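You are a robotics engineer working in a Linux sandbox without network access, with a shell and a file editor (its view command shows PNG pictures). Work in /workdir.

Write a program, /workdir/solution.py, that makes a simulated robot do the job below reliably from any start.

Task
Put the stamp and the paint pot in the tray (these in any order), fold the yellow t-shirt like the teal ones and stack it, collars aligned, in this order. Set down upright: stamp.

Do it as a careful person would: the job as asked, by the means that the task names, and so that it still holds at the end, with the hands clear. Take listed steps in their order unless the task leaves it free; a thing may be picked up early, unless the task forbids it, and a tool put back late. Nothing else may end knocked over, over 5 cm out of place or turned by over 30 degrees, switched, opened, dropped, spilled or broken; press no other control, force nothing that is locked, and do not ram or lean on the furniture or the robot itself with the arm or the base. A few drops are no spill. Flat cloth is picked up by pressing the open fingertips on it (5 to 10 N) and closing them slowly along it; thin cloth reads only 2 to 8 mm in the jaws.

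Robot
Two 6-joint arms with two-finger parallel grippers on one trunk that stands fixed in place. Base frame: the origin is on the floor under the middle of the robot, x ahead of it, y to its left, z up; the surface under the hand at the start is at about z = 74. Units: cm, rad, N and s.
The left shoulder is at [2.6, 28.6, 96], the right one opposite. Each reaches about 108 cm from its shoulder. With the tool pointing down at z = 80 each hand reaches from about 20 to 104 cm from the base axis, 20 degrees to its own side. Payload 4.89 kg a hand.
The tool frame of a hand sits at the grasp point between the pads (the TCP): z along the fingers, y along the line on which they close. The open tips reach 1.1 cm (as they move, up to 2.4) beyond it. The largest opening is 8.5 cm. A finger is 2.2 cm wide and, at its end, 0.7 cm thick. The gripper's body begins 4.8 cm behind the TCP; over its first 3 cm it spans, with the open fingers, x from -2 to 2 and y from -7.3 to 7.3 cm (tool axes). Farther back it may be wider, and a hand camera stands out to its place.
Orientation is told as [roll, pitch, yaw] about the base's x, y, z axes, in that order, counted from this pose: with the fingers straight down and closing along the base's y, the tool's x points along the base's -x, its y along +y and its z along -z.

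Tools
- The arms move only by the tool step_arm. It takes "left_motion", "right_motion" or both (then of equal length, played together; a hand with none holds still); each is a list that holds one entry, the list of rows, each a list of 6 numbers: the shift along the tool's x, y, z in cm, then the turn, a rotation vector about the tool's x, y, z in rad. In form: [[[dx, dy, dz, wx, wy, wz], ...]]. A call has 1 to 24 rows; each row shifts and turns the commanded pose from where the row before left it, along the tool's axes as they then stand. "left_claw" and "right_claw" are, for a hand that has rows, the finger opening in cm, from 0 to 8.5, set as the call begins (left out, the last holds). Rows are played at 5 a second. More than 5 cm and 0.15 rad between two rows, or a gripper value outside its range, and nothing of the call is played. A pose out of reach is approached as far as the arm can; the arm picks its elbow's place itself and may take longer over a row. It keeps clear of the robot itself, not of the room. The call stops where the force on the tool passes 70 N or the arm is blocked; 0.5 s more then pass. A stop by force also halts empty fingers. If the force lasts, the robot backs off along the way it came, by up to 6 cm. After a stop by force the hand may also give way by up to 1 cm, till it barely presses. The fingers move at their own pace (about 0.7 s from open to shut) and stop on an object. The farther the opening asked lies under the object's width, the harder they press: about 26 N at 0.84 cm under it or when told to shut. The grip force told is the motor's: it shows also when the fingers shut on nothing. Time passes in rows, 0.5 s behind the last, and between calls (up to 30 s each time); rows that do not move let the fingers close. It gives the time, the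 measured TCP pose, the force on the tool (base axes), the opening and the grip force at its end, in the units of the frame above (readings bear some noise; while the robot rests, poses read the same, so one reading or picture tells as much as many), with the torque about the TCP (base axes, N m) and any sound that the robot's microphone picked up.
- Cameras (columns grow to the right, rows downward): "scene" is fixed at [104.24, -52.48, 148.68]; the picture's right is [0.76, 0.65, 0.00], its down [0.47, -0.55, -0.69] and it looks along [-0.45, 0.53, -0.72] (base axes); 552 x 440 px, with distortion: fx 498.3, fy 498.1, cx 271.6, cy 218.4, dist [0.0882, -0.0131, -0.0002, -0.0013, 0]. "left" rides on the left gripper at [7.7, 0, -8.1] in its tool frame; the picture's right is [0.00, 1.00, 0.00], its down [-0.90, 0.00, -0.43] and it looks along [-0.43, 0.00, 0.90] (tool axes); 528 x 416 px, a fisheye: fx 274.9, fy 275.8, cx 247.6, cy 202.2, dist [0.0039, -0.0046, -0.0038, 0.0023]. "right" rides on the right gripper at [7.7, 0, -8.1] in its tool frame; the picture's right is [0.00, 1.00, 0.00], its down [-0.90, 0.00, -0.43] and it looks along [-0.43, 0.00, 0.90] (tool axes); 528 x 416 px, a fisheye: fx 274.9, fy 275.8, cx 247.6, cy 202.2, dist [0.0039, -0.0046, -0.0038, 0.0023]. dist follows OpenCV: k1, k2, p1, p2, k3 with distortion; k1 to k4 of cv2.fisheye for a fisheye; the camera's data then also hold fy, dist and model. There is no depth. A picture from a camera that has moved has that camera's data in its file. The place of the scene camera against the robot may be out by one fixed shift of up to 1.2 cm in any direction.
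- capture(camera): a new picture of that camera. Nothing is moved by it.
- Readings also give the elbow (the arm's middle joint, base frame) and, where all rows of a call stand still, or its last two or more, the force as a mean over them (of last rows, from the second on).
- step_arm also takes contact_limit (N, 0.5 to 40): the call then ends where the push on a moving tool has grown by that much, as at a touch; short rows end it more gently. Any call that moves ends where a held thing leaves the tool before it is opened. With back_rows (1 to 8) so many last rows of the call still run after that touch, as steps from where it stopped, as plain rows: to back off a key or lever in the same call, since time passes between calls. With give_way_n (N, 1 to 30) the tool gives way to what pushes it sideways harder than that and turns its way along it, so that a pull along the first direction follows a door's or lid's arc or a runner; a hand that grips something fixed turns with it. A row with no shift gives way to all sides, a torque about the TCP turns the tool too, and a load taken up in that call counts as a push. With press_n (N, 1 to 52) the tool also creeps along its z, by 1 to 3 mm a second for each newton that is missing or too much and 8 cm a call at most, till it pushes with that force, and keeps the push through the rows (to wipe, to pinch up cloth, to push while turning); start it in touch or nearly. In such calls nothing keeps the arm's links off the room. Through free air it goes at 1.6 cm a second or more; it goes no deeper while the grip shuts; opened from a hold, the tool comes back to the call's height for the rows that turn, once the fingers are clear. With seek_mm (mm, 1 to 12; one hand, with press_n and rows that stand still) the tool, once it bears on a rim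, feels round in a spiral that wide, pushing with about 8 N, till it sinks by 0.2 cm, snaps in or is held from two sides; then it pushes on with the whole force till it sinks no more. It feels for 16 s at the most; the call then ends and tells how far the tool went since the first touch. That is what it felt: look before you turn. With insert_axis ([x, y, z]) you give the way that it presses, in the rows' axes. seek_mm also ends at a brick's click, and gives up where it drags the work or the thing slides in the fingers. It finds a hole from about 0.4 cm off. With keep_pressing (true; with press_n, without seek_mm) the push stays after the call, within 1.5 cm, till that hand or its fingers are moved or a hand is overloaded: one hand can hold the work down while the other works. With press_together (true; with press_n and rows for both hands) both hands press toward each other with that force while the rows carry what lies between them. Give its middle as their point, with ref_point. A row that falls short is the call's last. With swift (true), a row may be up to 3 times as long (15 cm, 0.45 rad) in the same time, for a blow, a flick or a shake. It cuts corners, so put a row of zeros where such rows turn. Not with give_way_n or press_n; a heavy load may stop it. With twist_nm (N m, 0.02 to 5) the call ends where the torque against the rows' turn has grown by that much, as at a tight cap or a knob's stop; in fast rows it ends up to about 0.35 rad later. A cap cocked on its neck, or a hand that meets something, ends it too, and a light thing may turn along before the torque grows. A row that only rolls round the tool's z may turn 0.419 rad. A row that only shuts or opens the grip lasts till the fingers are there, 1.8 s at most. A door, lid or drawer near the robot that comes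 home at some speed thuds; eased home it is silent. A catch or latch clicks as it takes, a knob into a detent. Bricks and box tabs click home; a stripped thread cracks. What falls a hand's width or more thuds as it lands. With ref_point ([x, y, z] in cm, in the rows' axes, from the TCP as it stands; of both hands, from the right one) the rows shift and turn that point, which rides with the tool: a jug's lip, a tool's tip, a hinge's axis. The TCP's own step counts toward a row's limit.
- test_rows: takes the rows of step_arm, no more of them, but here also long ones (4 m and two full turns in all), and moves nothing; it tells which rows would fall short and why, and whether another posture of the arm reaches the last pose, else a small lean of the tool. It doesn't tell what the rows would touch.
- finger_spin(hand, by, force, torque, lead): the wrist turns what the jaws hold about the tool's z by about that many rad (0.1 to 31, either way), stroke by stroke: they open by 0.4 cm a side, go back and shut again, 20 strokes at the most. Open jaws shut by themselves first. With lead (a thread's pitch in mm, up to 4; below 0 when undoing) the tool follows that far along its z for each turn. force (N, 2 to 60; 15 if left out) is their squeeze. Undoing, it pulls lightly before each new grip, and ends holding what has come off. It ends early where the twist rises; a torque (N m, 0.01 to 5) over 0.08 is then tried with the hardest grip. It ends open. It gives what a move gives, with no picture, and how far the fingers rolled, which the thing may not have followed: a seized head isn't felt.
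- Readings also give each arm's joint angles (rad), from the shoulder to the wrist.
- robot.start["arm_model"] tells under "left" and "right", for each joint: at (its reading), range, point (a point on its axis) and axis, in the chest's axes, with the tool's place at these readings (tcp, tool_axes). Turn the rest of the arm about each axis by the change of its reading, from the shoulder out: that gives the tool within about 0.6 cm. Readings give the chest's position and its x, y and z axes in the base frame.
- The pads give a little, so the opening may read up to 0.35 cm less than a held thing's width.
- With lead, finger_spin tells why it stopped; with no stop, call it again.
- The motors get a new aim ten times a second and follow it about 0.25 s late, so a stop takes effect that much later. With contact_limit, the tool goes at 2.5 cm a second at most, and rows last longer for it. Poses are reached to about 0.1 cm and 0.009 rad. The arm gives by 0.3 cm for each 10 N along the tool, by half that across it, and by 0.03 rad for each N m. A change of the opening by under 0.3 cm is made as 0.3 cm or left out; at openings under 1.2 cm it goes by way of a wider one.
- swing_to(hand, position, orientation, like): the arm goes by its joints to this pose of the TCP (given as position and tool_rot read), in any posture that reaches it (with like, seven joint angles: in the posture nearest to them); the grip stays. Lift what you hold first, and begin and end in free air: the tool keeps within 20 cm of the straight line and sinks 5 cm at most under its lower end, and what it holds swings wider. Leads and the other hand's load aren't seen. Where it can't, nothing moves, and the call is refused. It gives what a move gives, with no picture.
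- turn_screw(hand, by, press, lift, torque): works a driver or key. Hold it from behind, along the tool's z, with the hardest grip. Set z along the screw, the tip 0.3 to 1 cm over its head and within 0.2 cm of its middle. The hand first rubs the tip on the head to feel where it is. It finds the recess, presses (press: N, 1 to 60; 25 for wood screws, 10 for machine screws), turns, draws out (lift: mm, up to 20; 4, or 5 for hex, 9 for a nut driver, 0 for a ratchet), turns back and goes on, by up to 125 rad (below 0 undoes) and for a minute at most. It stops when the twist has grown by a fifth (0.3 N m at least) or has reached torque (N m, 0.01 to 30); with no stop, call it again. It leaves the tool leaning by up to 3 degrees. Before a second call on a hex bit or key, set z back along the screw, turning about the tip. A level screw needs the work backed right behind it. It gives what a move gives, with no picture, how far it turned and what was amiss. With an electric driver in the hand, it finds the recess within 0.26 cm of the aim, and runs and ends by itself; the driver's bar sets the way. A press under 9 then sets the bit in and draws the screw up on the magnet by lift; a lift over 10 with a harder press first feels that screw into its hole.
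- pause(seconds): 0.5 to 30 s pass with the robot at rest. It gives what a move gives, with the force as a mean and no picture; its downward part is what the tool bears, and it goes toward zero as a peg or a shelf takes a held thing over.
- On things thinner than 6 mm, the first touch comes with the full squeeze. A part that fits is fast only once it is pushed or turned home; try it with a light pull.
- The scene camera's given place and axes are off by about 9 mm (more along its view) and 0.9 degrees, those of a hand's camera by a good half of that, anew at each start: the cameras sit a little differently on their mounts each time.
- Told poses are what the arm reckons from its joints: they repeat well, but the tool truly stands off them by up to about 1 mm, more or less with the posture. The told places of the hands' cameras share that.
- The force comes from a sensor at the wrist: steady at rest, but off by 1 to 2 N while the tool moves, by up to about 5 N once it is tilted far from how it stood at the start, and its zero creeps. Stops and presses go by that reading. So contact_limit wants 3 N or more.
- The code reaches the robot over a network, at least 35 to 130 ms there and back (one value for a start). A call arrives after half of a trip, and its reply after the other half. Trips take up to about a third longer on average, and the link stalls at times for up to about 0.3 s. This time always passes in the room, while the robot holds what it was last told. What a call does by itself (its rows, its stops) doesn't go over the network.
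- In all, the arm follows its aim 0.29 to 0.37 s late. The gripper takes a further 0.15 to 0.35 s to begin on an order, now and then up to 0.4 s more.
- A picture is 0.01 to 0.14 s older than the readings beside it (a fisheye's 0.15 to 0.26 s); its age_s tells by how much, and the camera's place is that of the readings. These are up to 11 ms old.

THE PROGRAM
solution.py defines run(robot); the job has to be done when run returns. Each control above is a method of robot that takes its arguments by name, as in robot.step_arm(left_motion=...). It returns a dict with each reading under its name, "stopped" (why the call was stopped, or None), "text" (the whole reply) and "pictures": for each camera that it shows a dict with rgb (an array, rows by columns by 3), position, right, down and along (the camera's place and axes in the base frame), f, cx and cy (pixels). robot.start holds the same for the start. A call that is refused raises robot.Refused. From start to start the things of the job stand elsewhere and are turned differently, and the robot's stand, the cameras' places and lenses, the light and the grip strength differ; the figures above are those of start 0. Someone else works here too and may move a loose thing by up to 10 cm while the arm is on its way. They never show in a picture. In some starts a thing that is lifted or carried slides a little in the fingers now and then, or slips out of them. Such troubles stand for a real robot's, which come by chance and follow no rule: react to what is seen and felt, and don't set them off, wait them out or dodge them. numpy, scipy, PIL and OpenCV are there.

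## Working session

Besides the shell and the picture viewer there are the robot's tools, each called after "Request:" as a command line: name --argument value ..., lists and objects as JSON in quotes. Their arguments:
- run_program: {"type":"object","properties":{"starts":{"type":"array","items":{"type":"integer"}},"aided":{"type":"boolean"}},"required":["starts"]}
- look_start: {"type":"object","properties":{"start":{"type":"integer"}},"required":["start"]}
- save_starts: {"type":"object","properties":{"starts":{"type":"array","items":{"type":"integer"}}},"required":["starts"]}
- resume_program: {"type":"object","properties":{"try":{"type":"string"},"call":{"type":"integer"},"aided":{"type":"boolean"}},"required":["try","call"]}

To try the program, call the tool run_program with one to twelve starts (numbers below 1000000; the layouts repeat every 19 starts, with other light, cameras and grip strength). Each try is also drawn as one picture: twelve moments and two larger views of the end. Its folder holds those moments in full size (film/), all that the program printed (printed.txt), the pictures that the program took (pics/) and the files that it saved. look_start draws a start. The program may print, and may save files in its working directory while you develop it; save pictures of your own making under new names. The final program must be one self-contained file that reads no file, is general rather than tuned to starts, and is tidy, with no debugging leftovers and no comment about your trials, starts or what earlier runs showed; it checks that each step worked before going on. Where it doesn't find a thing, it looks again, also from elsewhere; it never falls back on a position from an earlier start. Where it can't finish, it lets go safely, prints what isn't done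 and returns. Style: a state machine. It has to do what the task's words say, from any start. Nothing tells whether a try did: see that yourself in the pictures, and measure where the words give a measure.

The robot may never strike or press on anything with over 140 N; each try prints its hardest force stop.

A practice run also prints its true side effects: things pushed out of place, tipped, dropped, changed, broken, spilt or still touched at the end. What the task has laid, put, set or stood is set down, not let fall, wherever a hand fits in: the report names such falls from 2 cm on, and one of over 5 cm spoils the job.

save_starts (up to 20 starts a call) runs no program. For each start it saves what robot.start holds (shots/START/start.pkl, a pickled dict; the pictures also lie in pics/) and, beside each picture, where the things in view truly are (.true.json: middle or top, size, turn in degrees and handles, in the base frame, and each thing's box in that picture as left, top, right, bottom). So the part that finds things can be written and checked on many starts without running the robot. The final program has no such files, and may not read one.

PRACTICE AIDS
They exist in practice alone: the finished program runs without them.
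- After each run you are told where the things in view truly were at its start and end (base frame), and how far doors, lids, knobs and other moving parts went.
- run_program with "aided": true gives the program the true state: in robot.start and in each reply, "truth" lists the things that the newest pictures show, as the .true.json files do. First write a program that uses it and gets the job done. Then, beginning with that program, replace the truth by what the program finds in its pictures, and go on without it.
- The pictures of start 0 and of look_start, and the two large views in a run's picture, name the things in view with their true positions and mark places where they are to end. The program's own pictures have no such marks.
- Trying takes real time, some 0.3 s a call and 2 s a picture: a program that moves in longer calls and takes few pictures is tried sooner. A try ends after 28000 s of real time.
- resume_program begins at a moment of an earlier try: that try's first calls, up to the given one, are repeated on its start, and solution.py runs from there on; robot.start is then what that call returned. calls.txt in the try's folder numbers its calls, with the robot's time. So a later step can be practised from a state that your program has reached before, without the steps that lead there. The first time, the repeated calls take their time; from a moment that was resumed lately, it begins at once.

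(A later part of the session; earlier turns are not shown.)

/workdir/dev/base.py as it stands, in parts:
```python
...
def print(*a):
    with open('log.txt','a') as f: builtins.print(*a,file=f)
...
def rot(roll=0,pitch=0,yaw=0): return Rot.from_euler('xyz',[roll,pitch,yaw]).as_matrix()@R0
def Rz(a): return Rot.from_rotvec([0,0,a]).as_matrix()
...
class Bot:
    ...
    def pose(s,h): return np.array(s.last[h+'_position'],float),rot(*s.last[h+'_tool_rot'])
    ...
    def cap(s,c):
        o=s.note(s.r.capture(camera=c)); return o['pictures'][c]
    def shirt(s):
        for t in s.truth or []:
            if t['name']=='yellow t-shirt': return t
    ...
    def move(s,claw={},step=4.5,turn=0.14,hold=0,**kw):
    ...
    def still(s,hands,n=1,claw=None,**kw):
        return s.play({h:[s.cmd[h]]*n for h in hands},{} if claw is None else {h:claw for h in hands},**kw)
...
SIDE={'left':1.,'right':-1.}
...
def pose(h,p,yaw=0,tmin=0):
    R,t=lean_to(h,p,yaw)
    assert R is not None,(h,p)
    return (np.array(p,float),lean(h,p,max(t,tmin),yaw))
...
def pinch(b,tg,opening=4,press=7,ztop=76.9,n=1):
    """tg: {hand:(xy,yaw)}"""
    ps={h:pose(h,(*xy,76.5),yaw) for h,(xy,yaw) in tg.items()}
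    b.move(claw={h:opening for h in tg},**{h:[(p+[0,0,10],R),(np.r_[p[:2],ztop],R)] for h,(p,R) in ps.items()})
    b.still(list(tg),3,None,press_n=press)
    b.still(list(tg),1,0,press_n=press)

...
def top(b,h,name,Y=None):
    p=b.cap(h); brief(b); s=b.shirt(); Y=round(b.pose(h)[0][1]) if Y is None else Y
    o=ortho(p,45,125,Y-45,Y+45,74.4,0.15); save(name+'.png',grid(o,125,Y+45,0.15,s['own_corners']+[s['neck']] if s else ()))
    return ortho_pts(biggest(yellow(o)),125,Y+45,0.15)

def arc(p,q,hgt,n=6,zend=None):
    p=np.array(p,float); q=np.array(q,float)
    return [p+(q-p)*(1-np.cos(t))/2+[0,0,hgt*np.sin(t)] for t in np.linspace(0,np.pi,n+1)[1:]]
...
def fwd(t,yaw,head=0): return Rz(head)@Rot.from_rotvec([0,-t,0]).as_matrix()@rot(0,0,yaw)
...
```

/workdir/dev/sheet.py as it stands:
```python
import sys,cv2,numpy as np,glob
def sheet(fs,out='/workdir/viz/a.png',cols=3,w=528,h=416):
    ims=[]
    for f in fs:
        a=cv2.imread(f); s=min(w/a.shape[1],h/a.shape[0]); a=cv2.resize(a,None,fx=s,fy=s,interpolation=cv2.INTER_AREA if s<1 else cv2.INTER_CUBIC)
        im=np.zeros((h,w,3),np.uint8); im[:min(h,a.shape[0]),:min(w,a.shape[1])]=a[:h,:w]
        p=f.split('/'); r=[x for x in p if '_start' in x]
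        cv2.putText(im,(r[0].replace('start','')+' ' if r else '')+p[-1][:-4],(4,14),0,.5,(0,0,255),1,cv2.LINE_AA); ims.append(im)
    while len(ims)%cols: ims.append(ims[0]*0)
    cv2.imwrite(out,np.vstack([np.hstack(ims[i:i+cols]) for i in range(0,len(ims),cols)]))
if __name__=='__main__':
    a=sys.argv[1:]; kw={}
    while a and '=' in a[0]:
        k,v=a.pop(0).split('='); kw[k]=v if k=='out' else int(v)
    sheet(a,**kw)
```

```bash
cd /workdir; R=$(ls -d runs/* | tail -1); cat $R/log.txt | cut -c1-250; python3 dev/sheet.py cols=4 w=480 h=400 $(ls $R/pics/*.png | tail -n +2)
```

```text
  [175.1 +3.1s real 1.7] l [61.7, 19.1, 99.94] F[0.4, 0.3, 0.5] gap 8.5 gf 0.1 r [63.3, -8.85, 100.02] F[0.1, 0.0, 0.7] gap 8.5 gf 0.0 
  [177.1 +2.0s real 3.5] l [61.52, 14.11, 77.03] F[0.3, -0.6, 1.3] gap 4.06 gf 0.0 r [62.56, -4.01, 77.04] F[0.1, -0.3, 1.0] gap 4.06 gf 0.0 
  [178.4 +1.3s real 6.1] l [61.54, 14.13, 76.76] F[0.1, -0.1, 3.7] gap 4.06 gf 0.4 r [62.57, -4.02, 76.68] F[-1.1, -0.6, 5.4] gap 4.06 gf 0.8 
  [184.1 +5.7s real 45.9] l [61.58, 14.1, 76.9] F[-0.5, 0.5, 6.4] gap 0.31 gf 36.1 r [62.6, -3.96, 76.88] F[0.7, -0.2, 7.1] gap 0.74 gf 13.8 
  [185.7 +1.6s real 13.6] l [68.43, 14.53, 77.23] F[0.0, -0.3, 1.7] gap 0.31 gf 35.4 r [69.52, -3.53, 77.29] F[0.0, 0.2, 2.4] gap 0.7 gf 12.8 
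  [187.2 +1.5s real 8.5] l [68.43, 14.52, 77.22] F[-0.2, 0.0, 0.7] gap 3.51 gf 0.1 r [69.5, -3.54, 77.15] F[-0.1, -0.1, 0.9] gap 3.51 gf 0.0 
  [190.8 +3.6s real 10.3] l [65.97, 34.04, 104.81] F[0.1, -0.7, 0.6] gap 3.51 gf 0.0 r [64.08, 4.05, 113.69] F[-0.3, -0.5, 0.0] gap 3.51 gf 0.0 
  [192.7 +1.9s real 1.4] l [65.98, 34.05, 104.78] F[0.1, -0.2, 0.5] gap 8.5 gf 0.1 r [64.1, 4.03, 113.69] F[0.1, 0.0, 0.1] gap 8.5 gf 0.1 
   shirt {'centre': [81.2, 5.4, 74.8], 'own_corners': [[103.2, 11.9, 77.2], [102.1, 2.0, 76.6], [69.7, 4.3, 75.2], [70.5, 6.2, 74.7]], 'neck': [61.4, 4.8, 74.2], 'lies_open': 0.52, 'top_z': 78.0}
5.444632500000004
  [196.1 +3.4s real 3.7] l [62.16, 19.11, 99.71] F[0.3, 0.1, 0.5] gap 8.5 gf 0.0 r [63.74, -8.87, 99.73] F[0.0, 0.2, 0.7] gap 8.5 gf 0.0 
  [199.0 +2.9s real 10.4] l [62.26, 13.62, 76.73] F[-0.1, -0.3, 1.5] gap 4.52 gf 0.2 r [63.16, -3.42, 76.66] F[0.1, 0.1, 1.7] gap 4.52 gf 0.2 
  [200.2 +1.2s real 8.1] l [62.27, 13.64, 76.59] F[-0.5, -0.1, 4.5] gap 4.56 gf 0.4 r [63.22, -3.42, 76.51] F[-0.4, -0.6, 6.4] gap 4.56 gf 0.6 
  [202.1 +1.9s real 12.4] l [62.33, 13.65, 76.8] F[1.7, 0.4, 7.4] gap 0.0 gf 25.8 r [63.26, -3.39, 76.74] F[0.8, -0.2, 6.8] gap 0.27 gf 35.8 
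  [207.5 +5.4s real 36.4] l [81.11, 14.91, 85.93] F[0.2, -0.2, 0.8] gap 0.0 gf 25.2 r [82.08, -2.44, 85.89] F[-0.2, -0.4, 0.7] gap 0.27 gf 36.1 
  [208.9 +1.4s real 12.1] l [85.03, 15.14, 77.63] F[0.1, 0.1, 0.3] gap 0.0 gf 26.2 r [86.04, -2.17, 77.55] F[-0.5, -0.2, 2.4] gap 0.27 gf 35.5 
  [210.6 +1.7s real 12.3] l [85.02, 15.13, 77.68] F[0.1, 0.0, 0.4] gap 2.5 gf 0.0 r [86.04, -2.16, 77.59] F[0.2, 0.0, 1.3] gap 2.5 gf 0.0 
  [212.6 +2.0s real 12.8] l [87.55, 15.26, 85.66] F[0.0, -0.2, 0.6] gap 2.5 gf 0.1 r [88.37, -2.09, 85.56] F[0.6, -0.4, 0.6] gap 2.5 gf 0.0 
  [216.5 +3.9s real 4.7] l [66.08, 37.96, 104.78] F[-0.1, -1.3, 0.9] gap 8.5 gf 0.1 r [66.19, 3.85, 111.85] F[0.1, -0.2, 0.2] gap 8.5 gf 0.0 
   shirt {'centre': [74.9, 2.5, 75.5], 'own_corners': [[85.5, 7.6, 77.2], [83.5, -0.9, 74.8], [73.7, 3.5, 74.5], [77.0, 4.7, 75.0]], 'neck': [82.2, -1.3, 77.0], 'lies_open': 0.28, 'top_z': 79.3}
34.677673000000006 -13.666993999999999 7.971342999999996 {'name': 'yellow t-shirt', 'centre': [74.9, 2.5, 75.5], 'corners': [[87.9, 12.6, 74.4], [63.9, 12.9, 76.7], [66.8, -8.4, 77.6], [87.0, -7.6, 74.9]], 'top_z': 79.3, 'own_corners': [[85.5, 7.6, 7
  [219.5 +3.0s real 2.3] l [51.94, -5.04, 99.7] F[-0.1, -0.7, 1.5] gap 8.5 gf 0.1 r [76.57, -6.69, 99.66] F[-0.5, 0.2, 0.7] gap 8.5 gf 0.1 
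  [221.2 +1.7s real 3.9] r [76.41, -6.65, 77.28] F[0.0, -0.4, 1.4] gap 6.04 gf 0.1 
  [222.4 +1.2s real 8.3] r [76.39, -6.65, 76.93] F[0.0, -0.4, 2.5] gap 6.04 gf 1.0 
  [225.9 +3.5s real 27.8] r [76.43, -6.55, 77.21] F[0.5, 0.6, 7.9] gap 0.7 gf 25.0 
  [229.1 +3.2s real 22.6] r [79.96, -28.17, 85.75] F[0.5, -0.1, -0.3] gap 0.7 gf 23.2 
  [230.6 +1.5s real 12.3] r [79.46, -36.12, 84.85] F[0.6, 0.8, -0.6] gap 0.7 gf 23.6 
  [232.5 +1.9s real 17.3] r [78.73, -46.09, 81.51] F[0.7, 2.3, 3.2] gap 0.7 gf 24.4 
  [233.8 +1.3s real 9.1] r [78.69, -46.13, 81.35] F[0.3, -0.2, -0.1] gap 3.51 gf 0.0 
  [237.8 +4.0s real 17.4] l [71.91, -7.94, 91.65] F[0.4, -0.4, 1.0] gap 8.5 gf 0.0 r [69.95, -35.79, 107.85] F[-0.2, 0.0, 1.1] gap 3.51 gf 0.0 
  [239.3 +1.5s real 1.0] r [69.96, -35.81, 107.81] F[-0.3, -0.2, 1.0] gap 8.5 gf 0.1 
   shirt {'centre': [78.3, -36.1, 79.4], 'own_corners': [[87.9, -22.0, 74.3], [86.7, -40.9, 78.9], [77.3, -34.5, 78.6], [80.9, -33.8, 79.3]], 'neck': [86.3, -40.3, 80.9], 'lies_open': 0.28, 'top_z': 83.2}
{'name': 'yellow t-shirt', 'centre': [78.3, -36.1, 79.4], 'corners': [[88.7, -21.7, 74.7], [68.4, -25.3, 80.2], [69.1, -46.2, 79.9], [91.0, -44.0, 78.6]], 'top_z': 83.2, 'own_corners': [[87.9, -22.0, 74.3], [86.7, -40.9, 78.9], [77.3, -34.5, 78.6], [
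```

View /workdir/viz/a.png

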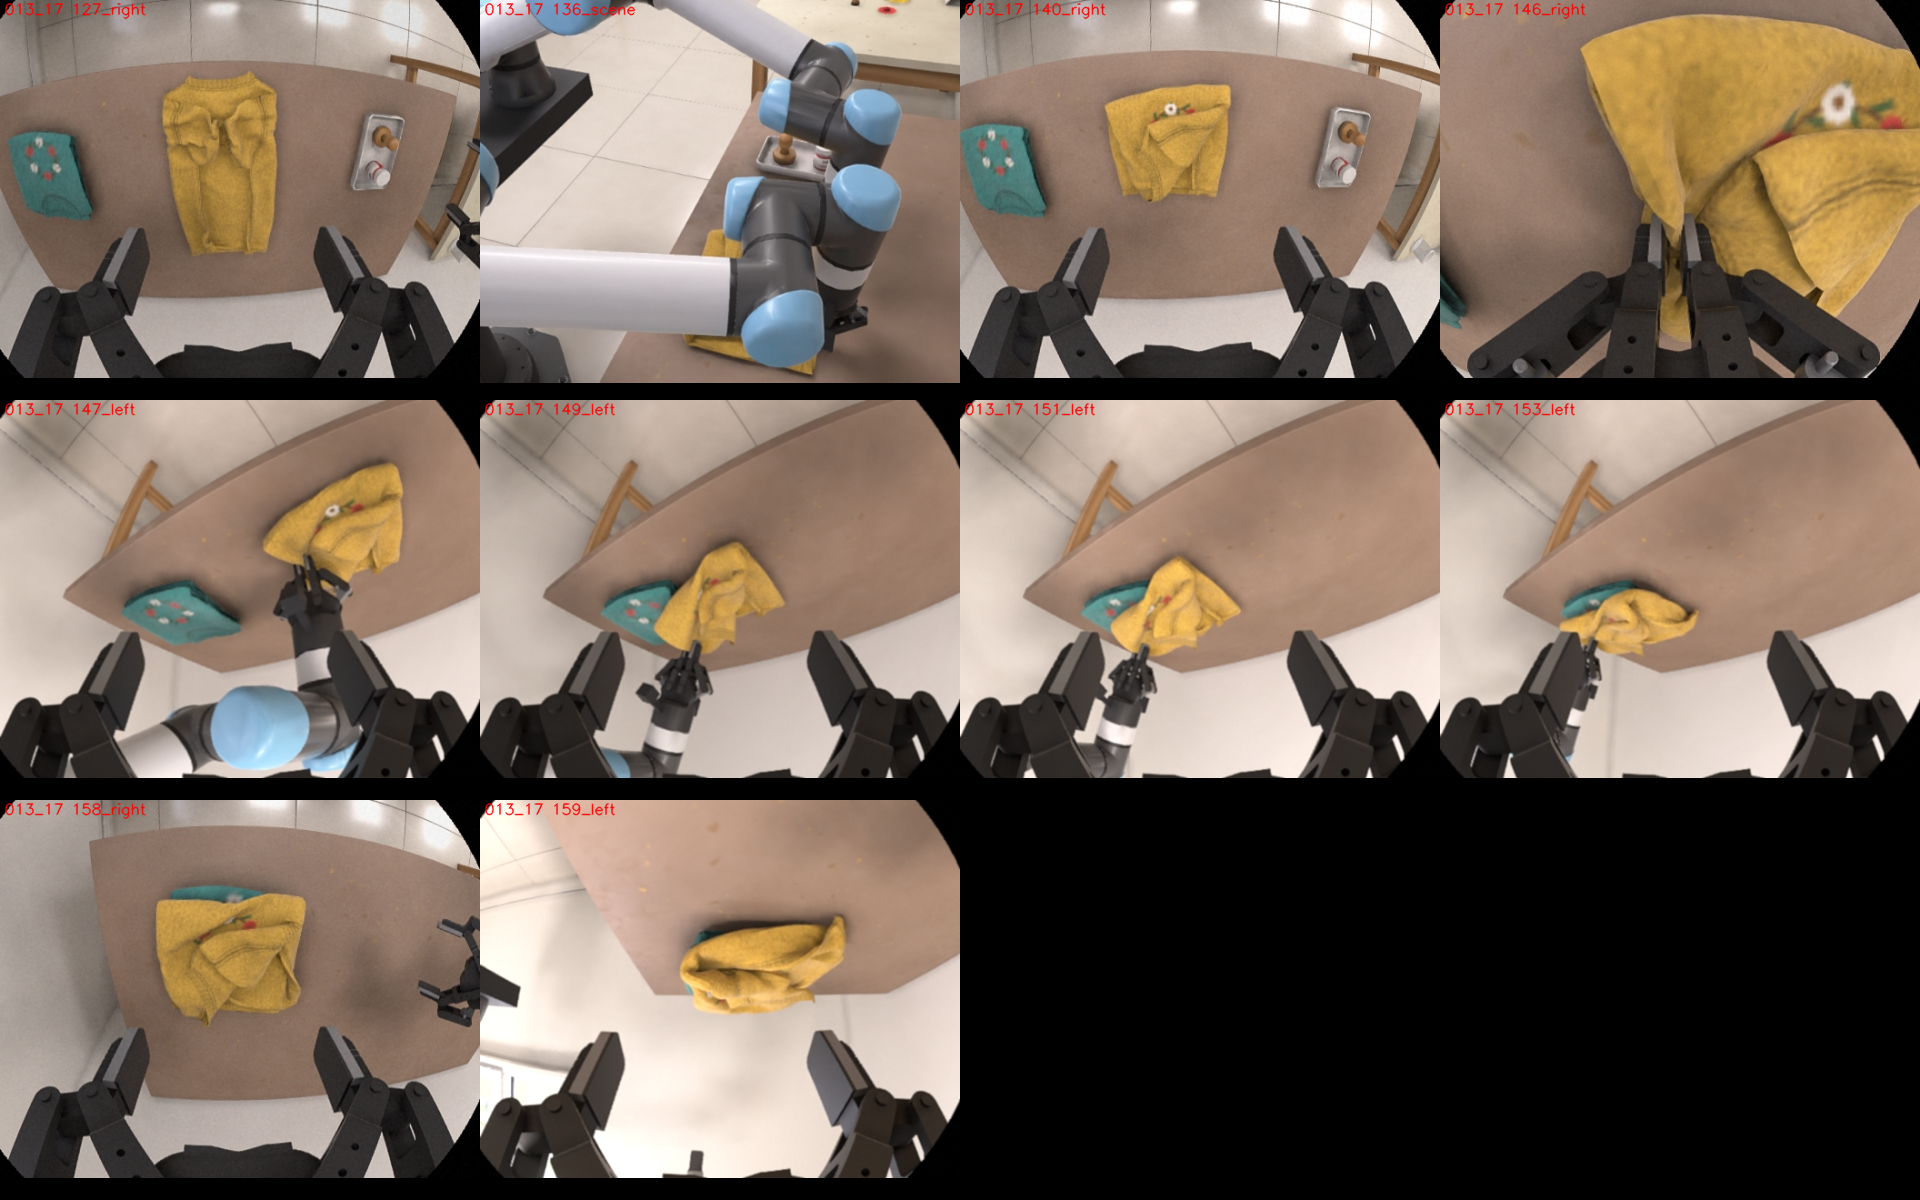

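```bash
cd /workdir; sed -n 85,100p runs/013_start17/calls.txt; cat > /tmp/e.py <<'E'
def run(robot):
    b=Bot(robot); Y=6
    o=np.array([55.5,4.7]); u=np.array([1,0.058]); v=np.array([-0.058,1])
    W=lambda a,l,z=None: o+u*a+v*l if z is None else np.r_[o+u*a+v*l,z]
    yw={h:-SIDE[h]*np.pi/2+0.058 for h in SIDE}
    L=45.6
    P=top(b,'right','a0',Y)
    A=(P-o)@u; a0=np.percentile(A,0.3); print(a0); o=o+u*a0; A=A-a0; B=(P-o)@v
    mid=np.mean(np.percentile(B[A<8],[1,99])); print(mid,np.percentile(B[A<8],[1,99]))
    ax={h:np.percentile(A[abs(B-mid-SIDE[h]*8.3)<1],0.5)+1.4 for h in SIDE}; print(ax)
    b.move(**{h:pose(h,W(2,SIDE[h]*14,100),yw[h]) for h in SIDE})
    pinch(b,{h:(W(ax[h],mid+SIDE[h]*8.3),yw[h]) for h in SIDE},opening=4.5,ztop=77.0)
    if min(b.last[h+'_finger_gap'] for h in SIDE)<0.1: return
    o=np.array([41.,3.86])
    path={}
    for h in SIDE:
        s=SIDE[h]; path[h]=[(b.cmd[h][0]+[-2,0,2],None),(W(ax[h],s*8.6,78.5),None)]
        path[h]+=[(p,fwd(-0.1*i/7,yw[h])) for i,p in enumerate(arc(W(ax[h],s*8.6,78.5),W(L-ax[h]+1.0,s*8.6,78.3),15,8))]
    b.move(step=3.5,**path)
    b.still(list(SIDE),1,3)
    b.cap('left'); b.cap('right')
    b.move(step=2,**{h:[(W(L+1.5,SIDE[h]*8.6,78.5),rot(0,0,yw[h])),(W(L+1.5,SIDE[h]*8.6,86),None)] for h in SIDE})
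    b.move(left=[pose('left',(66,Y+32,105),yw['left'],0.4)],right=[pose('right',(66,Y-2,112),0,0.1)],claw={h:8.5 for h in SIDE})
    P=top(b,'right','a1',Y)
    A=(P-o)@u; am=np.mean(np.percentile(A,[1,99])); l0,l1=np.percentile((P-o)@v,[1,99]); print(am,l0,l1,b.shirt())
    b.move(left=(np.array([52,-5,100.]),fwd(0.5,0,-0.6)),right=pose('right',W(am,l0+1.2,100),0.058))
    pinch(b,{'right':(W(am,l0+1.2),0.058)},opening=5,ztop=77.3)
    b.cap('right')
    c=np.array([79.5,-36.1]); ang=np.radians(-4); d=np.array([np.sin(ang),-np.cos(ang)])
    G=lambda a,z,t:(np.r_[c+d*a,z],fwd(t,-np.pi/2,ang+np.pi/2))
    p=b.cmd['right'][0]
    b.move(right=[(p+[0,-2,2],None),G(-20,82,0.2),G(-13,86,0.3),G(-8,86,0.3)],step=2.5)
    b.cap('left')
    b.move(right=[G(0,85,0.3),G(5,83.5,0.3),G(11,81.5,0.3)],step=2.5)
    b.cap('left')
    b.still(['right'],1,3.5)
    b.move(right=[G(13,82.5,0.3),G(14,92,0.3),pose('right',(70,-36,108),0,0.1)],left=(np.array([72,-8,92.]),Rz(-np.pi/2)@fwd(0.8,0)))
    b.still(['right'],1,8.5)
    top(b,'right','a3',-30); b.cap('left'); print(b.shirt())
E
cat dev/base.py /tmp/e.py > solution.py
```

```text
85 171.9 s step_arm
86 172.0 s capture
87 175.1 s step_arm
88 177.1 s step_arm
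89 178.4 s step_arm
90 184.1 s step_arm
91 185.7 s step_arm
92 187.2 s step_arm
93 190.8 s step_arm
94 192.7 s step_arm
95 192.7 s capture
96 196.1 s step_arm
97 199.0 s step_arm
98 200.2 s step_arm
99 202.1 s step_arm
100 207.5 s step_arm
```

Request:
resume_program --try "013_start17" --call 95 --aided true

```text
start 17: the program ran to its end; ended at 237 s after 27 calls; force stops 0; side effects: none; picture: runs/014_start17/film.png
truly, at the start (base frame, cm): stamp middle [74.1, 12.0, 77.1], turned 46.0 degrees; tray top [76.0, 42.0, 74.4], turned -90.0 degrees; paint pot middle [85.6, 12.4, 76.7], turned 37.0 degrees; yellow t-shirt middle [80.4, -4.4, 77.0], its own corners (two of the hem, then the upper outer ends) [[72.8, -2.0, 74.2], [79.2, -7.2, 74.5], [78.8, -12.9, 74.1], [75.4, 4.8, 74.1]], the middle of its top edge [90.2, -7.4, 74.9], 18% lying open; tray middle [76.0, 42.0, 75.1], turned -90.0 degrees; folded teal t-shirt middle [79.5, -36.1, 77.1], turned -94.0 degrees; folded teal t-shirt middle [80.4, -37.3, 75.0], turned -97.0 degrees
truly, at the end (base frame, cm): stamp middle [71.7, 42.0, 77.5], turned 46.0 degrees; tray top [76.0, 42.0, 74.4], turned -90.0 degrees; paint pot middle [80.3, 42.1, 77.1], turned 42.0 degrees; yellow t-shirt middle [79.1, -37.0, 79.3], its own corners (two of the hem, then the upper outer ends) [[89.2, -32.5, 79.7], [85.1, -40.8, 79.8], [82.5, -36.3, 78.8], [82.2, -29.5, 79.4]], the middle of its top edge [90.9, -38.8, 78.3], 29% lying open; folded teal t-shirt middle [79.4, -39.0, 77.1], turned -92.0 degrees; folded teal t-shirt middle [80.4, -37.4, 75.0], turned -96.0 degrees
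```

```bash
cd /workdir; R=$(ls -d runs/* | tail -1); cat $R/log.txt | cut -c1-330; python3 dev/sheet.py cols=3 w=528 h=416 $(ls $R/pics/*.png | tail -n +2)
```

```text
   shirt {'centre': [81.2, 5.4, 74.8], 'own_corners': [[103.2, 11.9, 77.2], [102.1, 2.0, 76.6], [69.7, 4.3, 75.2], [70.5, 6.2, 74.7]], 'neck': [61.4, 4.8, 74.2], 'lies_open': 0.52, 'top_z': 78.0}
5.434018500000002
-0.29889999999999795 [-10.753909  10.156109]
{'left': np.float64(2.6313155000000004), 'right': np.float64(2.8792310000000034)}
  [196.0 +3.3s real 2.2] l [62.12, 19.14, 99.96] F[0.3, 0.2, 0.6] gap 8.5 gf 0.0 r [63.81, -8.87, 100.07] F[-0.1, 0.3, 0.7] gap 8.5 gf 0.1 
  [198.1 +2.1s real 3.6] l [63.02, 13.19, 77.0] F[0.1, -0.1, 1.2] gap 4.52 gf 0.0 r [64.3, -3.49, 77.01] F[-0.2, -0.3, 0.8] gap 4.52 gf 0.1 
  [199.3 +1.2s real 6.9] l [63.01, 13.22, 76.61] F[-0.5, 0.3, 5.0] gap 4.52 gf 0.7 r [64.37, -3.49, 76.52] F[-0.6, -0.5, 5.2] gap 4.56 gf 0.7 
  [201.8 +2.5s real 15.6] l [63.08, 13.21, 76.83] F[1.7, -0.7, 6.8] gap 0.31 gf 35.7 r [64.36, -3.47, 76.81] F[1.2, 0.4, 6.4] gap 0.43 gf 22.2 
  [207.2 +5.4s real 29.3] l [80.65, 14.8, 86.14] F[0.0, -0.4, 0.5] gap 0.31 gf 36.3 r [81.44, -2.41, 86.06] F[-0.1, 0.0, 0.7] gap 0.35 gf 36.4 
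  [208.5 +1.3s real 8.5] l [84.41, 15.04, 78.04] F[0.0, 0.0, 3.3] gap 0.31 gf 35.7 r [85.21, -2.23, 78.04] F[0.1, 0.4, 2.8] gap 0.35 gf 35.1 
  [209.9 +1.4s real 9.2] l [84.43, 15.06, 77.86] F[0.4, -0.2, 0.6] gap 3.0 gf 0.0 r [85.23, -2.26, 77.86] F[0.2, -0.1, 1.4] gap 2.96 gf 0.1 
  [212.1 +2.2s real 9.7] l [87.56, 15.18, 85.6] F[0.1, -0.2, 0.5] gap 3.0 gf 0.1 r [88.41, -2.1, 85.5] F[0.5, -0.4, 0.7] gap 2.96 gf 0.1 
  [215.2 +3.1s real 3.0] l [66.11, 38.07, 104.69] F[-0.1, -0.8, 1.3] gap 8.5 gf 0.1 r [66.07, 4.0, 111.64] F[0.0, -0.5, 0.7] gap 8.5 gf 0.0 
   shirt {'centre': [76.3, 5.6, 75.3], 'own_corners': [[85.7, 10.9, 75.7], [83.2, 3.3, 75.4], [79.6, 6.6, 75.1], [78.2, 12.7, 75.3]], 'neck': [88.7, 6.7, 74.2], 'lies_open': 0.29, 'top_z': 77.6}
35.691520000000004 -10.847774000000001 10.756582000000002 {'name': 'yellow t-shirt', 'centre': [76.3, 5.6, 75.3], 'corners': [[86.9, 16.7, 74.2], [65.3, 15.9, 75.9], [66.0, -6.3, 75.9], [87.9, -4.1, 75.0]], 'top_z': 77.6, 'own_corners': [[85.7, 10.9, 75.7], [83.2, 3.3, 75.4], [79.6, 6.6, 75.1], [78.2, 12.7, 75.3]], 'lies_open': 
  [218.2 +3.0s real 2.4] l [52.04, -4.9, 99.79] F[-0.3, -0.8, 1.5] gap 8.5 gf 0.0 r [77.35, -3.75, 99.57] F[-0.6, 0.1, 0.2] gap 8.5 gf 0.0 
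  [220.1 +1.9s real 3.8] r [77.26, -3.76, 76.92] F[0.1, -0.2, 2.3] gap 5.03 gf 0.7 
  [221.3 +1.2s real 8.0] r [77.27, -3.73, 76.83] F[0.0, -0.2, 5.5] gap 5.03 gf 0.8 
  [223.4 +2.1s real 16.7] r [77.3, -3.71, 77.18] F[-0.1, 1.9, 7.9] gap 0.51 gf 35.9 
  [226.7 +3.3s real 18.5] r [79.93, -28.09, 85.79] F[0.3, 0.4, -0.1] gap 0.47 gf 35.8 
  [229.4 +2.7s real 20.0] r [78.56, -47.08, 81.44] F[0.9, 1.9, 1.3] gap 0.51 gf 35.6 
  [230.9 +1.5s real 9.7] r [78.56, -47.11, 81.37] F[0.2, 0.2, 0.3] gap 3.51 gf 0.1 
  [235.1 +4.2s real 13.2] l [71.95, -7.86, 91.65] F[0.8, -0.8, 1.0] gap 8.5 gf 0.0 r [69.9, -35.77, 107.82] F[0.1, -0.3, 0.6] gap 3.51 gf 0.0 
  [236.6 +1.5s real 1.1] r [69.92, -35.81, 107.79] F[0.1, -0.4, 0.3] gap 8.5 gf 0.0 
   shirt {'centre': [79.1, -37.0, 79.3], 'own_corners': [[89.2, -32.5, 79.7], [85.1, -40.8, 79.8], [82.5, -36.3, 78.8], [82.2, -29.5, 79.4]], 'neck': [90.9, -38.8, 78.3], 'lies_open': 0.29, 'top_z': 81.7}
{'name': 'yellow t-shirt', 'centre': [79.1, -37.0, 79.3], 'corners': [[70.2, -25.0, 78.6], [67.5, -46.2, 79.0], [88.9, -48.9, 78.8], [90.6, -27.3, 76.7]], 'top_z': 81.7, 'own_corners': [[89.2, -32.5, 79.7], [85.1, -40.8, 79.8], [82.5, -36.3, 78.8], [82.2, -29.5, 79.4]], 'lies_open': 0.29, 'neck': [90.9, -38.8, 78.3]}
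```

View /workdir/viz/a.png

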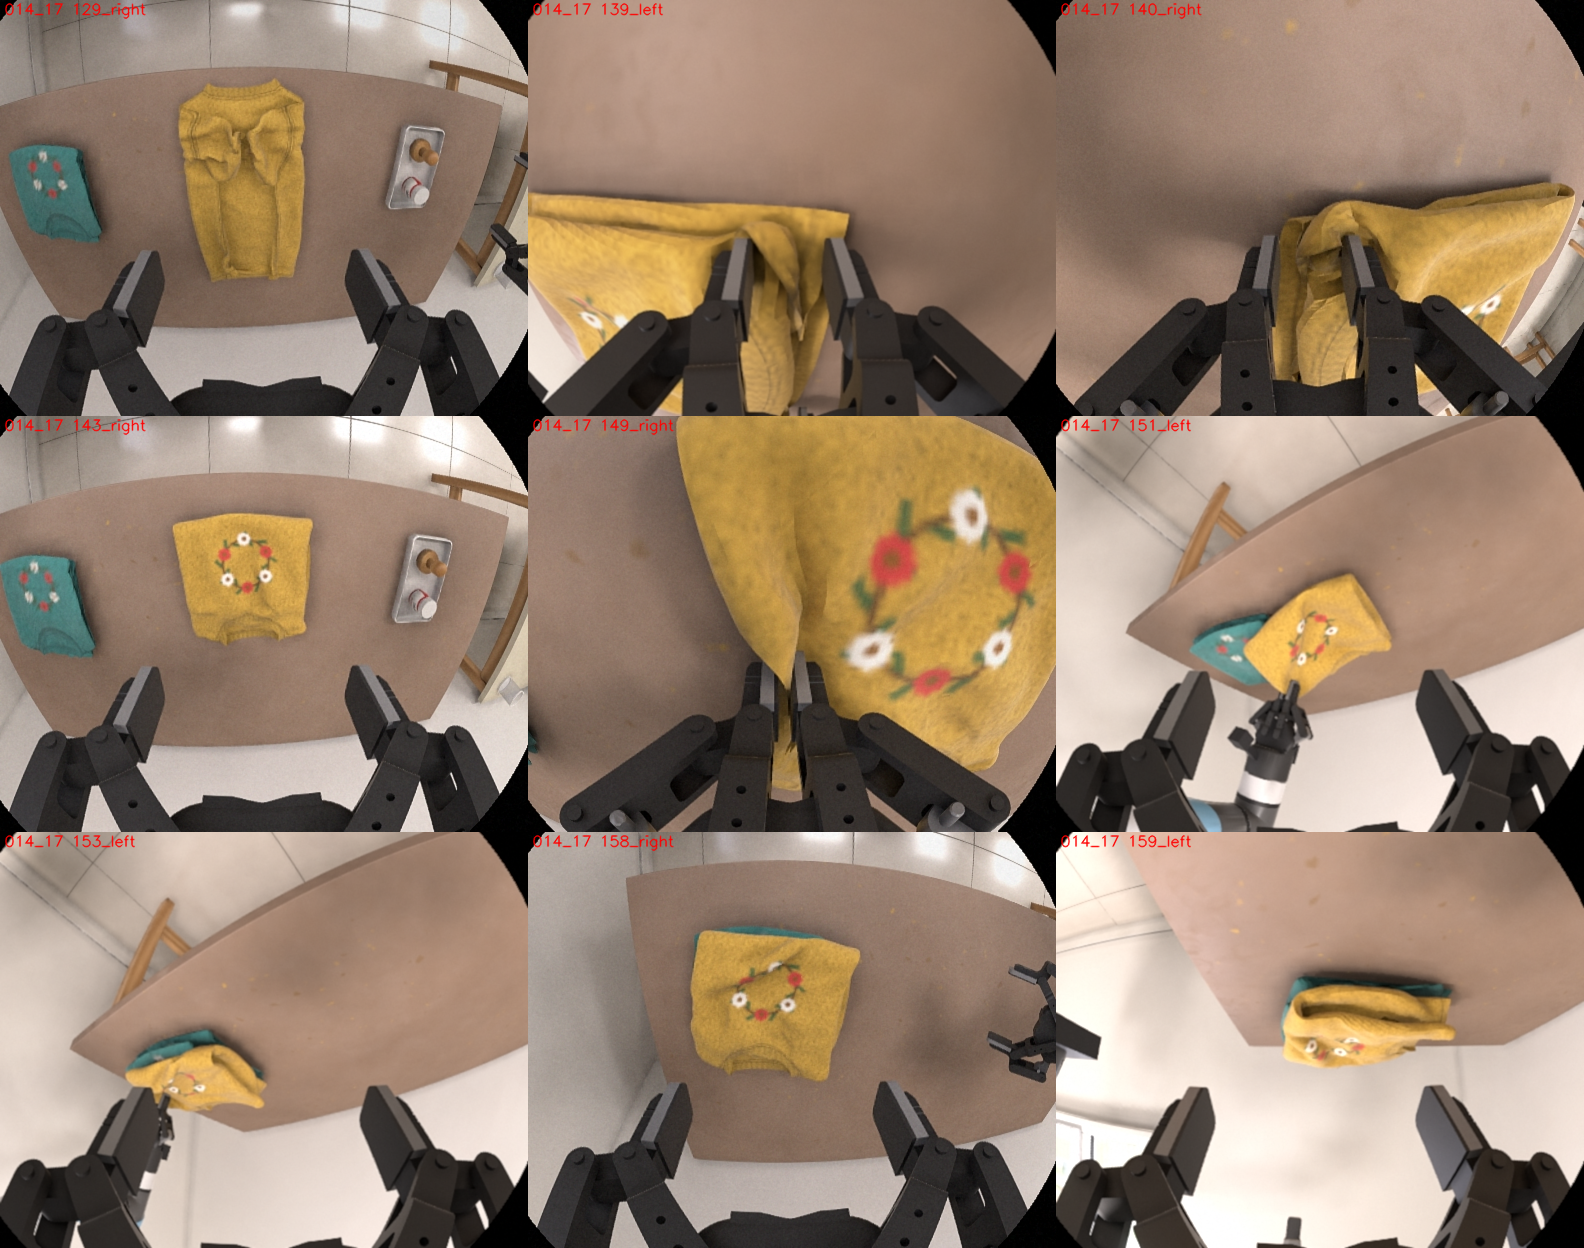

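```bash
cd /workdir; sed -n 104,122p runs/014_start17/calls.txt; cat > /tmp/e.py <<'E'
def teal(b): print('   teal',[(t['centre'],t['yaw']) for t in b.truth if 'teal' in t['name']])
def run(robot):
    b=Bot(robot); Y=6
    c=np.array([79.5,-36.1]); ang=np.radians(-4); d=np.array([np.sin(ang),-np.cos(ang)])
    G=lambda a,z,t:(np.r_[c+d*a,z],fwd(t,-np.pi/2,ang+np.pi/2))
    p=b.cmd['right'][0]
    b.move(right=[(p+[0,-2,2],None),G(-20,82,0.2),G(-13,86,0.3),G(-8,86,0.3)],left=(np.array([50,-22,90.]),fwd(0.9,0,-0.3)),step=2.5)
    b.cap('left'); teal(b)
    for a,z in ((-3,86),(2,85.5),(7,84.5),(11,83.5)):
        b.move(right=[G(a,z,0.3)],step=2.5)
        b.cap('left'); teal(b)
    b.move(right=[G(11,81.5,0.3)],step=2.5)
    b.cap('left'); teal(b)
    b.still(['right'],1,3.5)
    b.move(right=[G(13,82.5,0.3),G(14,92,0.3),pose('right',(70,-36,108),0,0.1)])
    b.still(['right'],1,8.5)
    top(b,'right','a3',-30); b.cap('left'); print(b.shirt())
E
cat dev/base.py /tmp/e.py > solution.py
```

```text
104 210.0 s capture
105 210.1 s capture
106 212.1 s step_arm
107 215.2 s step_arm
108 215.3 s capture
109 218.2 s step_arm
110 220.1 s step_arm
111 221.3 s step_arm
112 223.4 s step_arm
113 223.4 s capture
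114 226.7 s step_arm
115 226.8 s capture
116 229.4 s step_arm
117 229.5 s capture
118 230.9 s step_arm
119 235.1 s step_arm
120 236.6 s step_arm
121 236.6 s capture
122 236.8 s capture
```

Request:
resume_program --try "014_start17" --call 113 --aided true

```text
start 17: the program ran to its end; ended at 239 s after 17 calls; force stops 0; side effects: none; picture: runs/015_start17/film.png
truly, at the start (base frame, cm): stamp middle [74.1, 12.0, 77.1], turned 46.0 degrees; tray top [76.0, 42.0, 74.4], turned -90.0 degrees; paint pot middle [85.6, 12.4, 76.7], turned 37.0 degrees; yellow t-shirt middle [80.4, -4.4, 77.0], its own corners (two of the hem, then the upper outer ends) [[72.8, -2.0, 74.2], [79.2, -7.2, 74.5], [78.8, -12.9, 74.1], [75.4, 4.8, 74.1]], the middle of its top edge [90.2, -7.4, 74.9], 18% lying open; tray middle [76.0, 42.0, 75.1], turned -90.0 degrees; folded teal t-shirt middle [79.5, -36.1, 77.1], turned -94.0 degrees; folded teal t-shirt middle [80.4, -37.3, 75.0], turned -97.0 degrees
truly, at the end (base frame, cm): stamp middle [71.7, 42.0, 77.5], turned 46.0 degrees; tray top [76.0, 42.0, 74.4], turned -90.0 degrees; paint pot middle [80.3, 42.1, 77.1], turned 42.0 degrees; yellow t-shirt middle [79.1, -37.4, 79.4], its own corners (two of the hem, then the upper outer ends) [[89.3, -32.9, 79.6], [85.2, -41.1, 79.7], [82.5, -36.7, 78.8], [82.2, -29.9, 79.4]], the middle of its top edge [90.9, -39.3, 78.3], 29% lying open; folded teal t-shirt middle [79.5, -37.9, 77.1], turned -93.0 degrees; folded teal t-shirt middle [80.4, -37.6, 75.0], turned -96.0 degrees
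```

```bash
cd /workdir; R=$(ls -d runs/* | tail -1); cat $R/log.txt | cut -c1-330; python3 dev/sheet.py cols=3 w=528 h=416 $(ls $R/pics/*.png | tail -n +2)
```

```text
  [224.9 +1.5s real 11.3] l [51.12, -12.52, 95.44] F[0.1, -1.3, 1.6] gap 8.5 gf 0.0 r [77.29, -4.75, 77.86] F[-0.5, 0.4, 0.6] gap 0.51 gf 35.6 
   SHORT ['left', 'right'] [array([ 50., -22.,  90.]), array([ 80.1, -28.1,  86. ])] 
   teal [([79.5, -36.1, 77.1], -94.0), ([80.4, -37.3, 75.0], -97.0)]
  [228.0 +3.1s real 22.5] r [79.54, -33.06, 86.0] F[0.9, 0.0, -0.4] gap 0.47 gf 35.6 
   teal [([79.5, -36.1, 77.1], -94.0), ([80.4, -37.3, 75.0], -97.0)]
  [229.5 +1.5s real 11.4] r [79.21, -38.09, 85.52] F[0.5, 1.0, -0.8] gap 0.47 gf 36.1 
   teal [([79.5, -36.3, 77.1], -94.0), ([80.4, -37.3, 75.0], -97.0)]
  [230.8 +1.3s real 11.1] r [78.83, -43.05, 84.52] F[0.5, 0.3, -0.3] gap 0.47 gf 35.5 
   teal [([79.5, -37.9, 77.1], -93.0), ([80.4, -37.6, 75.0], -96.0)]
  [231.9 +1.1s real 7.8] r [78.59, -47.07, 83.46] F[0.7, 0.4, -0.1] gap 0.47 gf 35.9 
   teal [([79.5, -37.9, 77.1], -93.0), ([80.4, -37.6, 75.0], -96.0)]
  [232.8 +0.9s real 6.7] r [78.5, -47.09, 81.55] F[0.3, -0.8, 2.2] gap 0.47 gf 35.5 
   teal [([79.5, -37.9, 77.1], -93.0), ([80.4, -37.6, 75.0], -96.0)]
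  [234.3 +1.5s real 9.6] r [78.6, -47.06, 81.43] F[0.6, -0.1, 0.4] gap 3.47 gf 0.1 
  [237.0 +2.7s real 5.7] r [69.83, -35.91, 107.89] F[-0.3, -0.5, 0.1] gap 3.47 gf 0.1 
  [238.4 +1.4s real 0.8] r [69.8, -35.92, 107.99] F[0.0, -0.2, 0.7] gap 8.5 gf 0.1 
   shirt {'centre': [79.1, -37.4, 79.4], 'own_corners': [[89.3, -32.9, 79.6], [85.2, -41.1, 79.7], [82.5, -36.7, 78.8], [82.2, -29.9, 79.4]], 'neck': [90.9, -39.3, 78.3], 'lies_open': 0.29, 'top_z': 81.8}
{'name': 'yellow t-shirt', 'centre': [79.1, -37.4, 79.4], 'corners': [[70.2, -25.2, 79.7], [67.7, -46.7, 79.1], [89.3, -47.5, 78.4], [90.7, -26.7, 77.6]], 'top_z': 81.8, 'own_corners': [[89.3, -32.9, 79.6], [85.2, -41.1, 79.7], [82.5, -36.7, 78.8], [82.2, -29.9, 79.4]], 'lies_open': 0.29, 'neck': [90.9, -39.3, 78.3]}
```

View /workdir/viz/a.png

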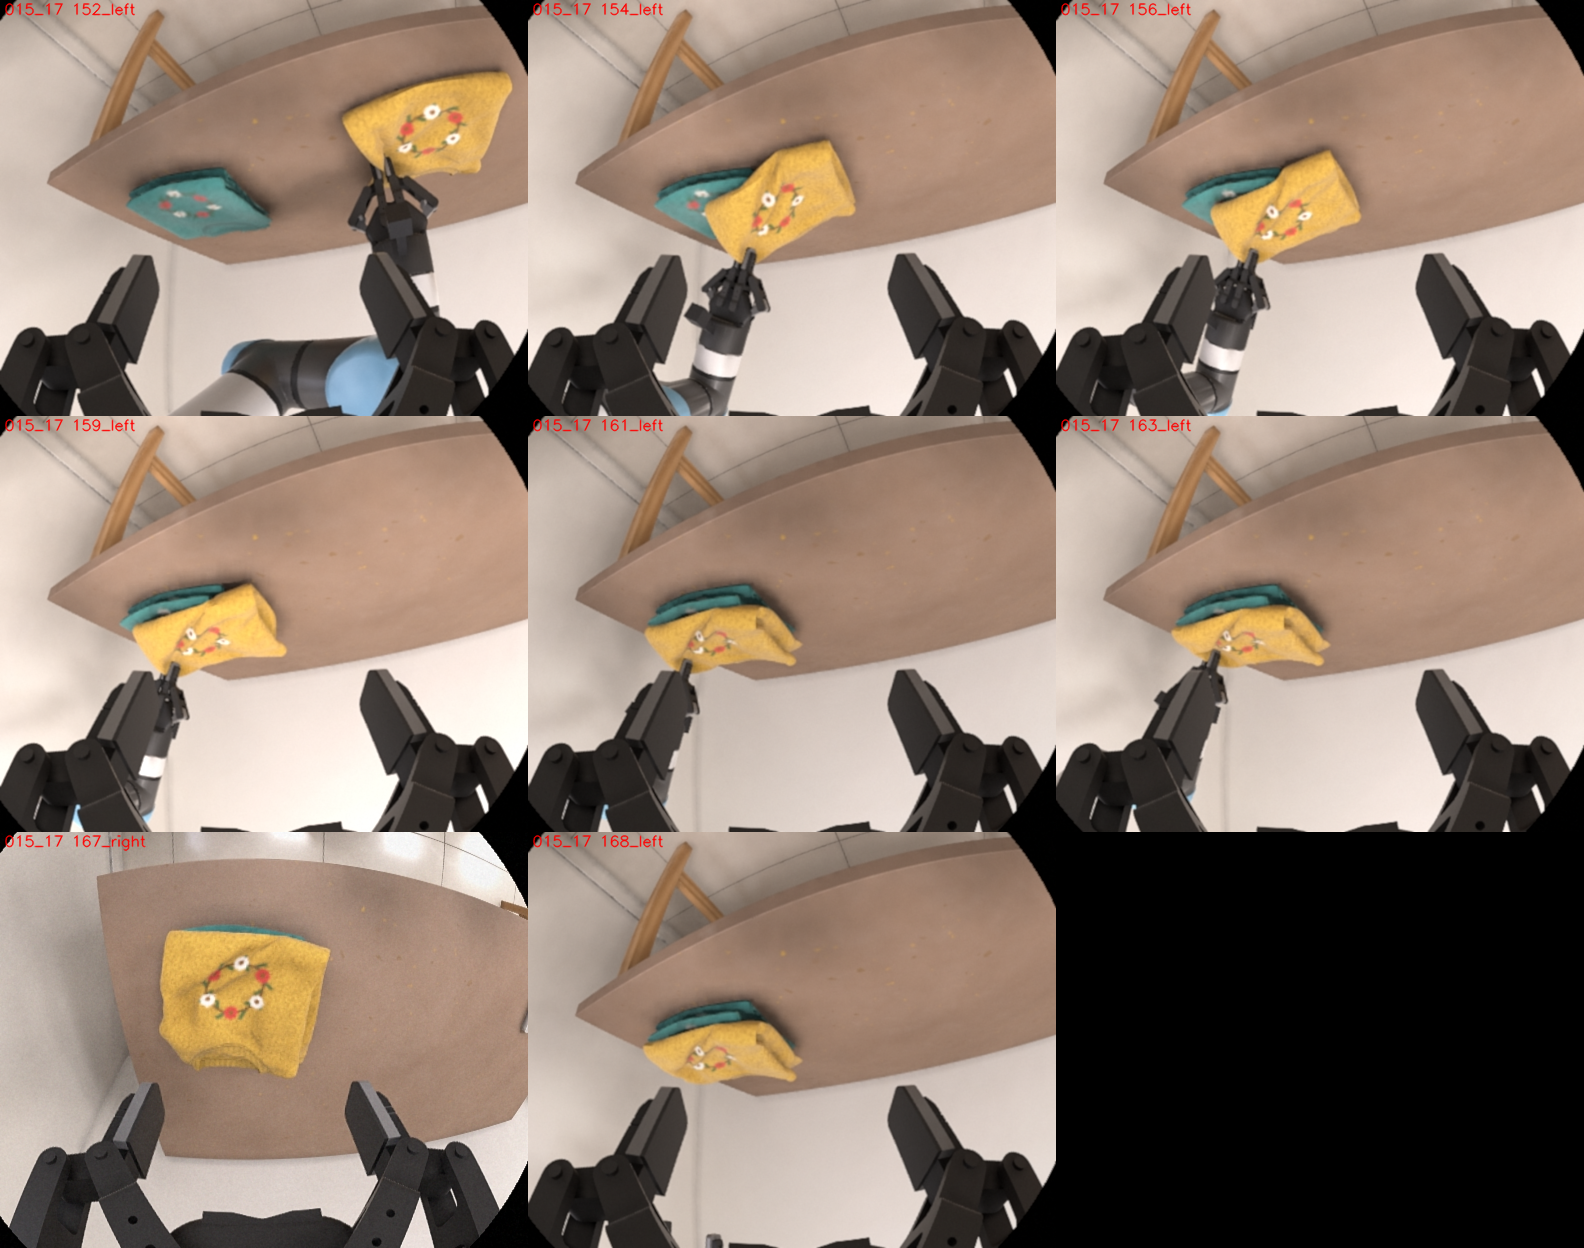

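```bash
cd /workdir; cat > /tmp/e.py <<'E'
def teal(b): print('   teal',[(t['centre'],t['yaw']) for t in b.truth if 'teal' in t['name']])
def run(robot):
    b=Bot(robot); Y=6
    c=np.array([79.5,-36.1]); ang=np.radians(-4); d=np.array([np.sin(ang),-np.cos(ang)])
    G=lambda a,z,t:(np.r_[c+d*a,z],fwd(t,-np.pi/2,ang+np.pi/2))
    p=b.cmd['right'][0]
    b.move(right=[(p+[0,-2,2],None),G(-20,82,0.2),G(-13,86,0.3),G(-8,90,0.3)],step=2.5)
    b.cap('left'); teal(b)
    for a,z in ((-3,93),(2,92.5),(7,88.5),(11,83)):
        b.move(right=[G(a,z,0.3)],step=2.5)
        b.cap('left'); teal(b)
    b.move(right=[G(11,81.7,0.3)],step=2.5)
    b.still(['right'],1,3.5)
    b.move(right=[G(13,82.5,0.3),G(14,92,0.3),pose('right',(70,-36,108),0,0.1)],left=(np.array([72,-8,92.]),Rz(-np.pi/2)@fwd(0.8,0)))
    b.still(['right'],1,8.5)
    top(b,'right','a3',-30); b.cap('left'); print(b.shirt())
E
cat dev/base.py /tmp/e.py > solution.py
```

```text
(no output)
```

Request:
resume_program --try "014_start17" --call 113 --aided true

```text
start 17: the program ran to its end; ended at 241 s after 16 calls; force stops 0; side effects: none; picture: runs/016_start17/film.png
truly, at the start (base frame, cm): stamp middle [74.1, 12.0, 77.1], turned 46.0 degrees; tray top [76.0, 42.0, 74.4], turned -90.0 degrees; paint pot middle [85.6, 12.4, 76.7], turned 37.0 degrees; yellow t-shirt middle [80.4, -4.4, 77.0], its own corners (two of the hem, then the upper outer ends) [[72.8, -2.0, 74.2], [79.2, -7.2, 74.5], [78.8, -12.9, 74.1], [75.4, 4.8, 74.1]], the middle of its top edge [90.2, -7.4, 74.9], 18% lying open; tray middle [76.0, 42.0, 75.1], turned -90.0 degrees; folded teal t-shirt middle [79.5, -36.1, 77.1], turned -94.0 degrees; folded teal t-shirt middle [80.4, -37.3, 75.0], turned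 -97.0 degrees
truly, at the end (base frame, cm): stamp middle [71.7, 42.0, 77.5], turned 46.0 degrees; tray top [76.0, 42.0, 74.4], turned -90.0 degrees; paint pot middle [80.3, 42.1, 77.1], turned 42.0 degrees; yellow t-shirt middle [79.3, -37.3, 79.6], its own corners (two of the hem, then the upper outer ends) [[89.2, -32.8, 79.7], [85.2, -41.1, 79.7], [82.1, -36.8, 79.0], [82.0, -29.8, 79.4]], the middle of its top edge [90.7, -39.0, 78.3], 28% lying open; folded teal t-shirt middle [79.5, -36.1, 77.1], turned -94.0 degrees; folded teal t-shirt middle [80.4, -37.3, 75.0], turned -97.0 degrees
```

```bash
cd /workdir; R=$(ls -d runs/* | tail -1); cat $R/log.txt | cut -c1-330; python3 dev/sheet.py cols=4 w=480 h=380 $(ls $R/pics/*.png | tail -n +2)
```

```text
  [226.9 +3.5s real 26.0] r [79.97, -28.14, 89.82] F[0.5, 0.0, -0.7] gap 0.47 gf 36.0 
   teal [([79.5, -36.1, 77.1], -94.0), ([80.4, -37.3, 75.0], -97.0)]
  [228.2 +1.3s real 8.9] r [79.65, -33.1, 92.86] F[0.3, 0.0, -1.0] gap 0.47 gf 35.8 
   teal [([79.5, -36.1, 77.1], -94.0), ([80.4, -37.3, 75.0], -97.0)]
  [229.6 +1.4s real 9.3] r [79.3, -38.07, 92.39] F[0.3, 0.5, -1.0] gap 0.47 gf 35.9 
   teal [([79.5, -36.1, 77.1], -94.0), ([80.4, -37.3, 75.0], -97.0)]
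  [230.9 +1.3s real 10.0] r [78.9, -43.06, 88.44] F[0.2, 0.3, 0.0] gap 0.47 gf 35.4 
   teal [([79.5, -36.1, 77.1], -94.0), ([80.4, -37.3, 75.0], -97.0)]
  [232.2 +1.3s real 9.8] r [78.58, -47.1, 82.95] F[0.6, 1.1, 0.5] gap 0.47 gf 36.1 
   teal [([79.5, -36.1, 77.1], -94.0), ([80.4, -37.3, 75.0], -97.0)]
  [233.2 +1.0s real 7.7] r [78.61, -47.14, 81.67] F[0.4, -0.5, 1.5] gap 0.47 gf 35.9 
  [234.5 +1.3s real 9.1] r [78.57, -47.13, 81.57] F[0.6, -0.3, 0.3] gap 3.47 gf 0.0 
  [238.6 +4.1s real 15.6] l [72.07, -7.88, 92.05] F[0.6, -0.8, 0.9] gap 8.5 gf 0.0 r [69.99, -35.9, 107.83] F[0.1, -0.3, 0.5] gap 3.47 gf 0.0 
  [240.2 +1.6s real 1.4] r [69.98, -35.87, 107.88] F[0.3, -0.3, 0.7] gap 8.5 gf 0.1 
   shirt {'centre': [79.3, -37.3, 79.6], 'own_corners': [[89.2, -32.8, 79.7], [85.2, -41.1, 79.7], [82.1, -36.8, 79.0], [82.0, -29.8, 79.4]], 'neck': [90.7, -39.0, 78.3], 'lies_open': 0.28, 'top_z': 82.3}
{'name': 'yellow t-shirt', 'centre': [79.3, -37.3, 79.6], 'corners': [[69.8, -25.3, 79.5], [70.6, -47.5, 78.7], [87.8, -49.3, 77.1], [91.1, -27.0, 78.2]], 'top_z': 82.3, 'own_corners': [[89.2, -32.8, 79.7], [85.2, -41.1, 79.7], [82.1, -36.8, 79.0], [82.0, -29.8, 79.4]], 'lies_open': 0.28, 'neck': [90.7, -39.0, 78.3]}
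```

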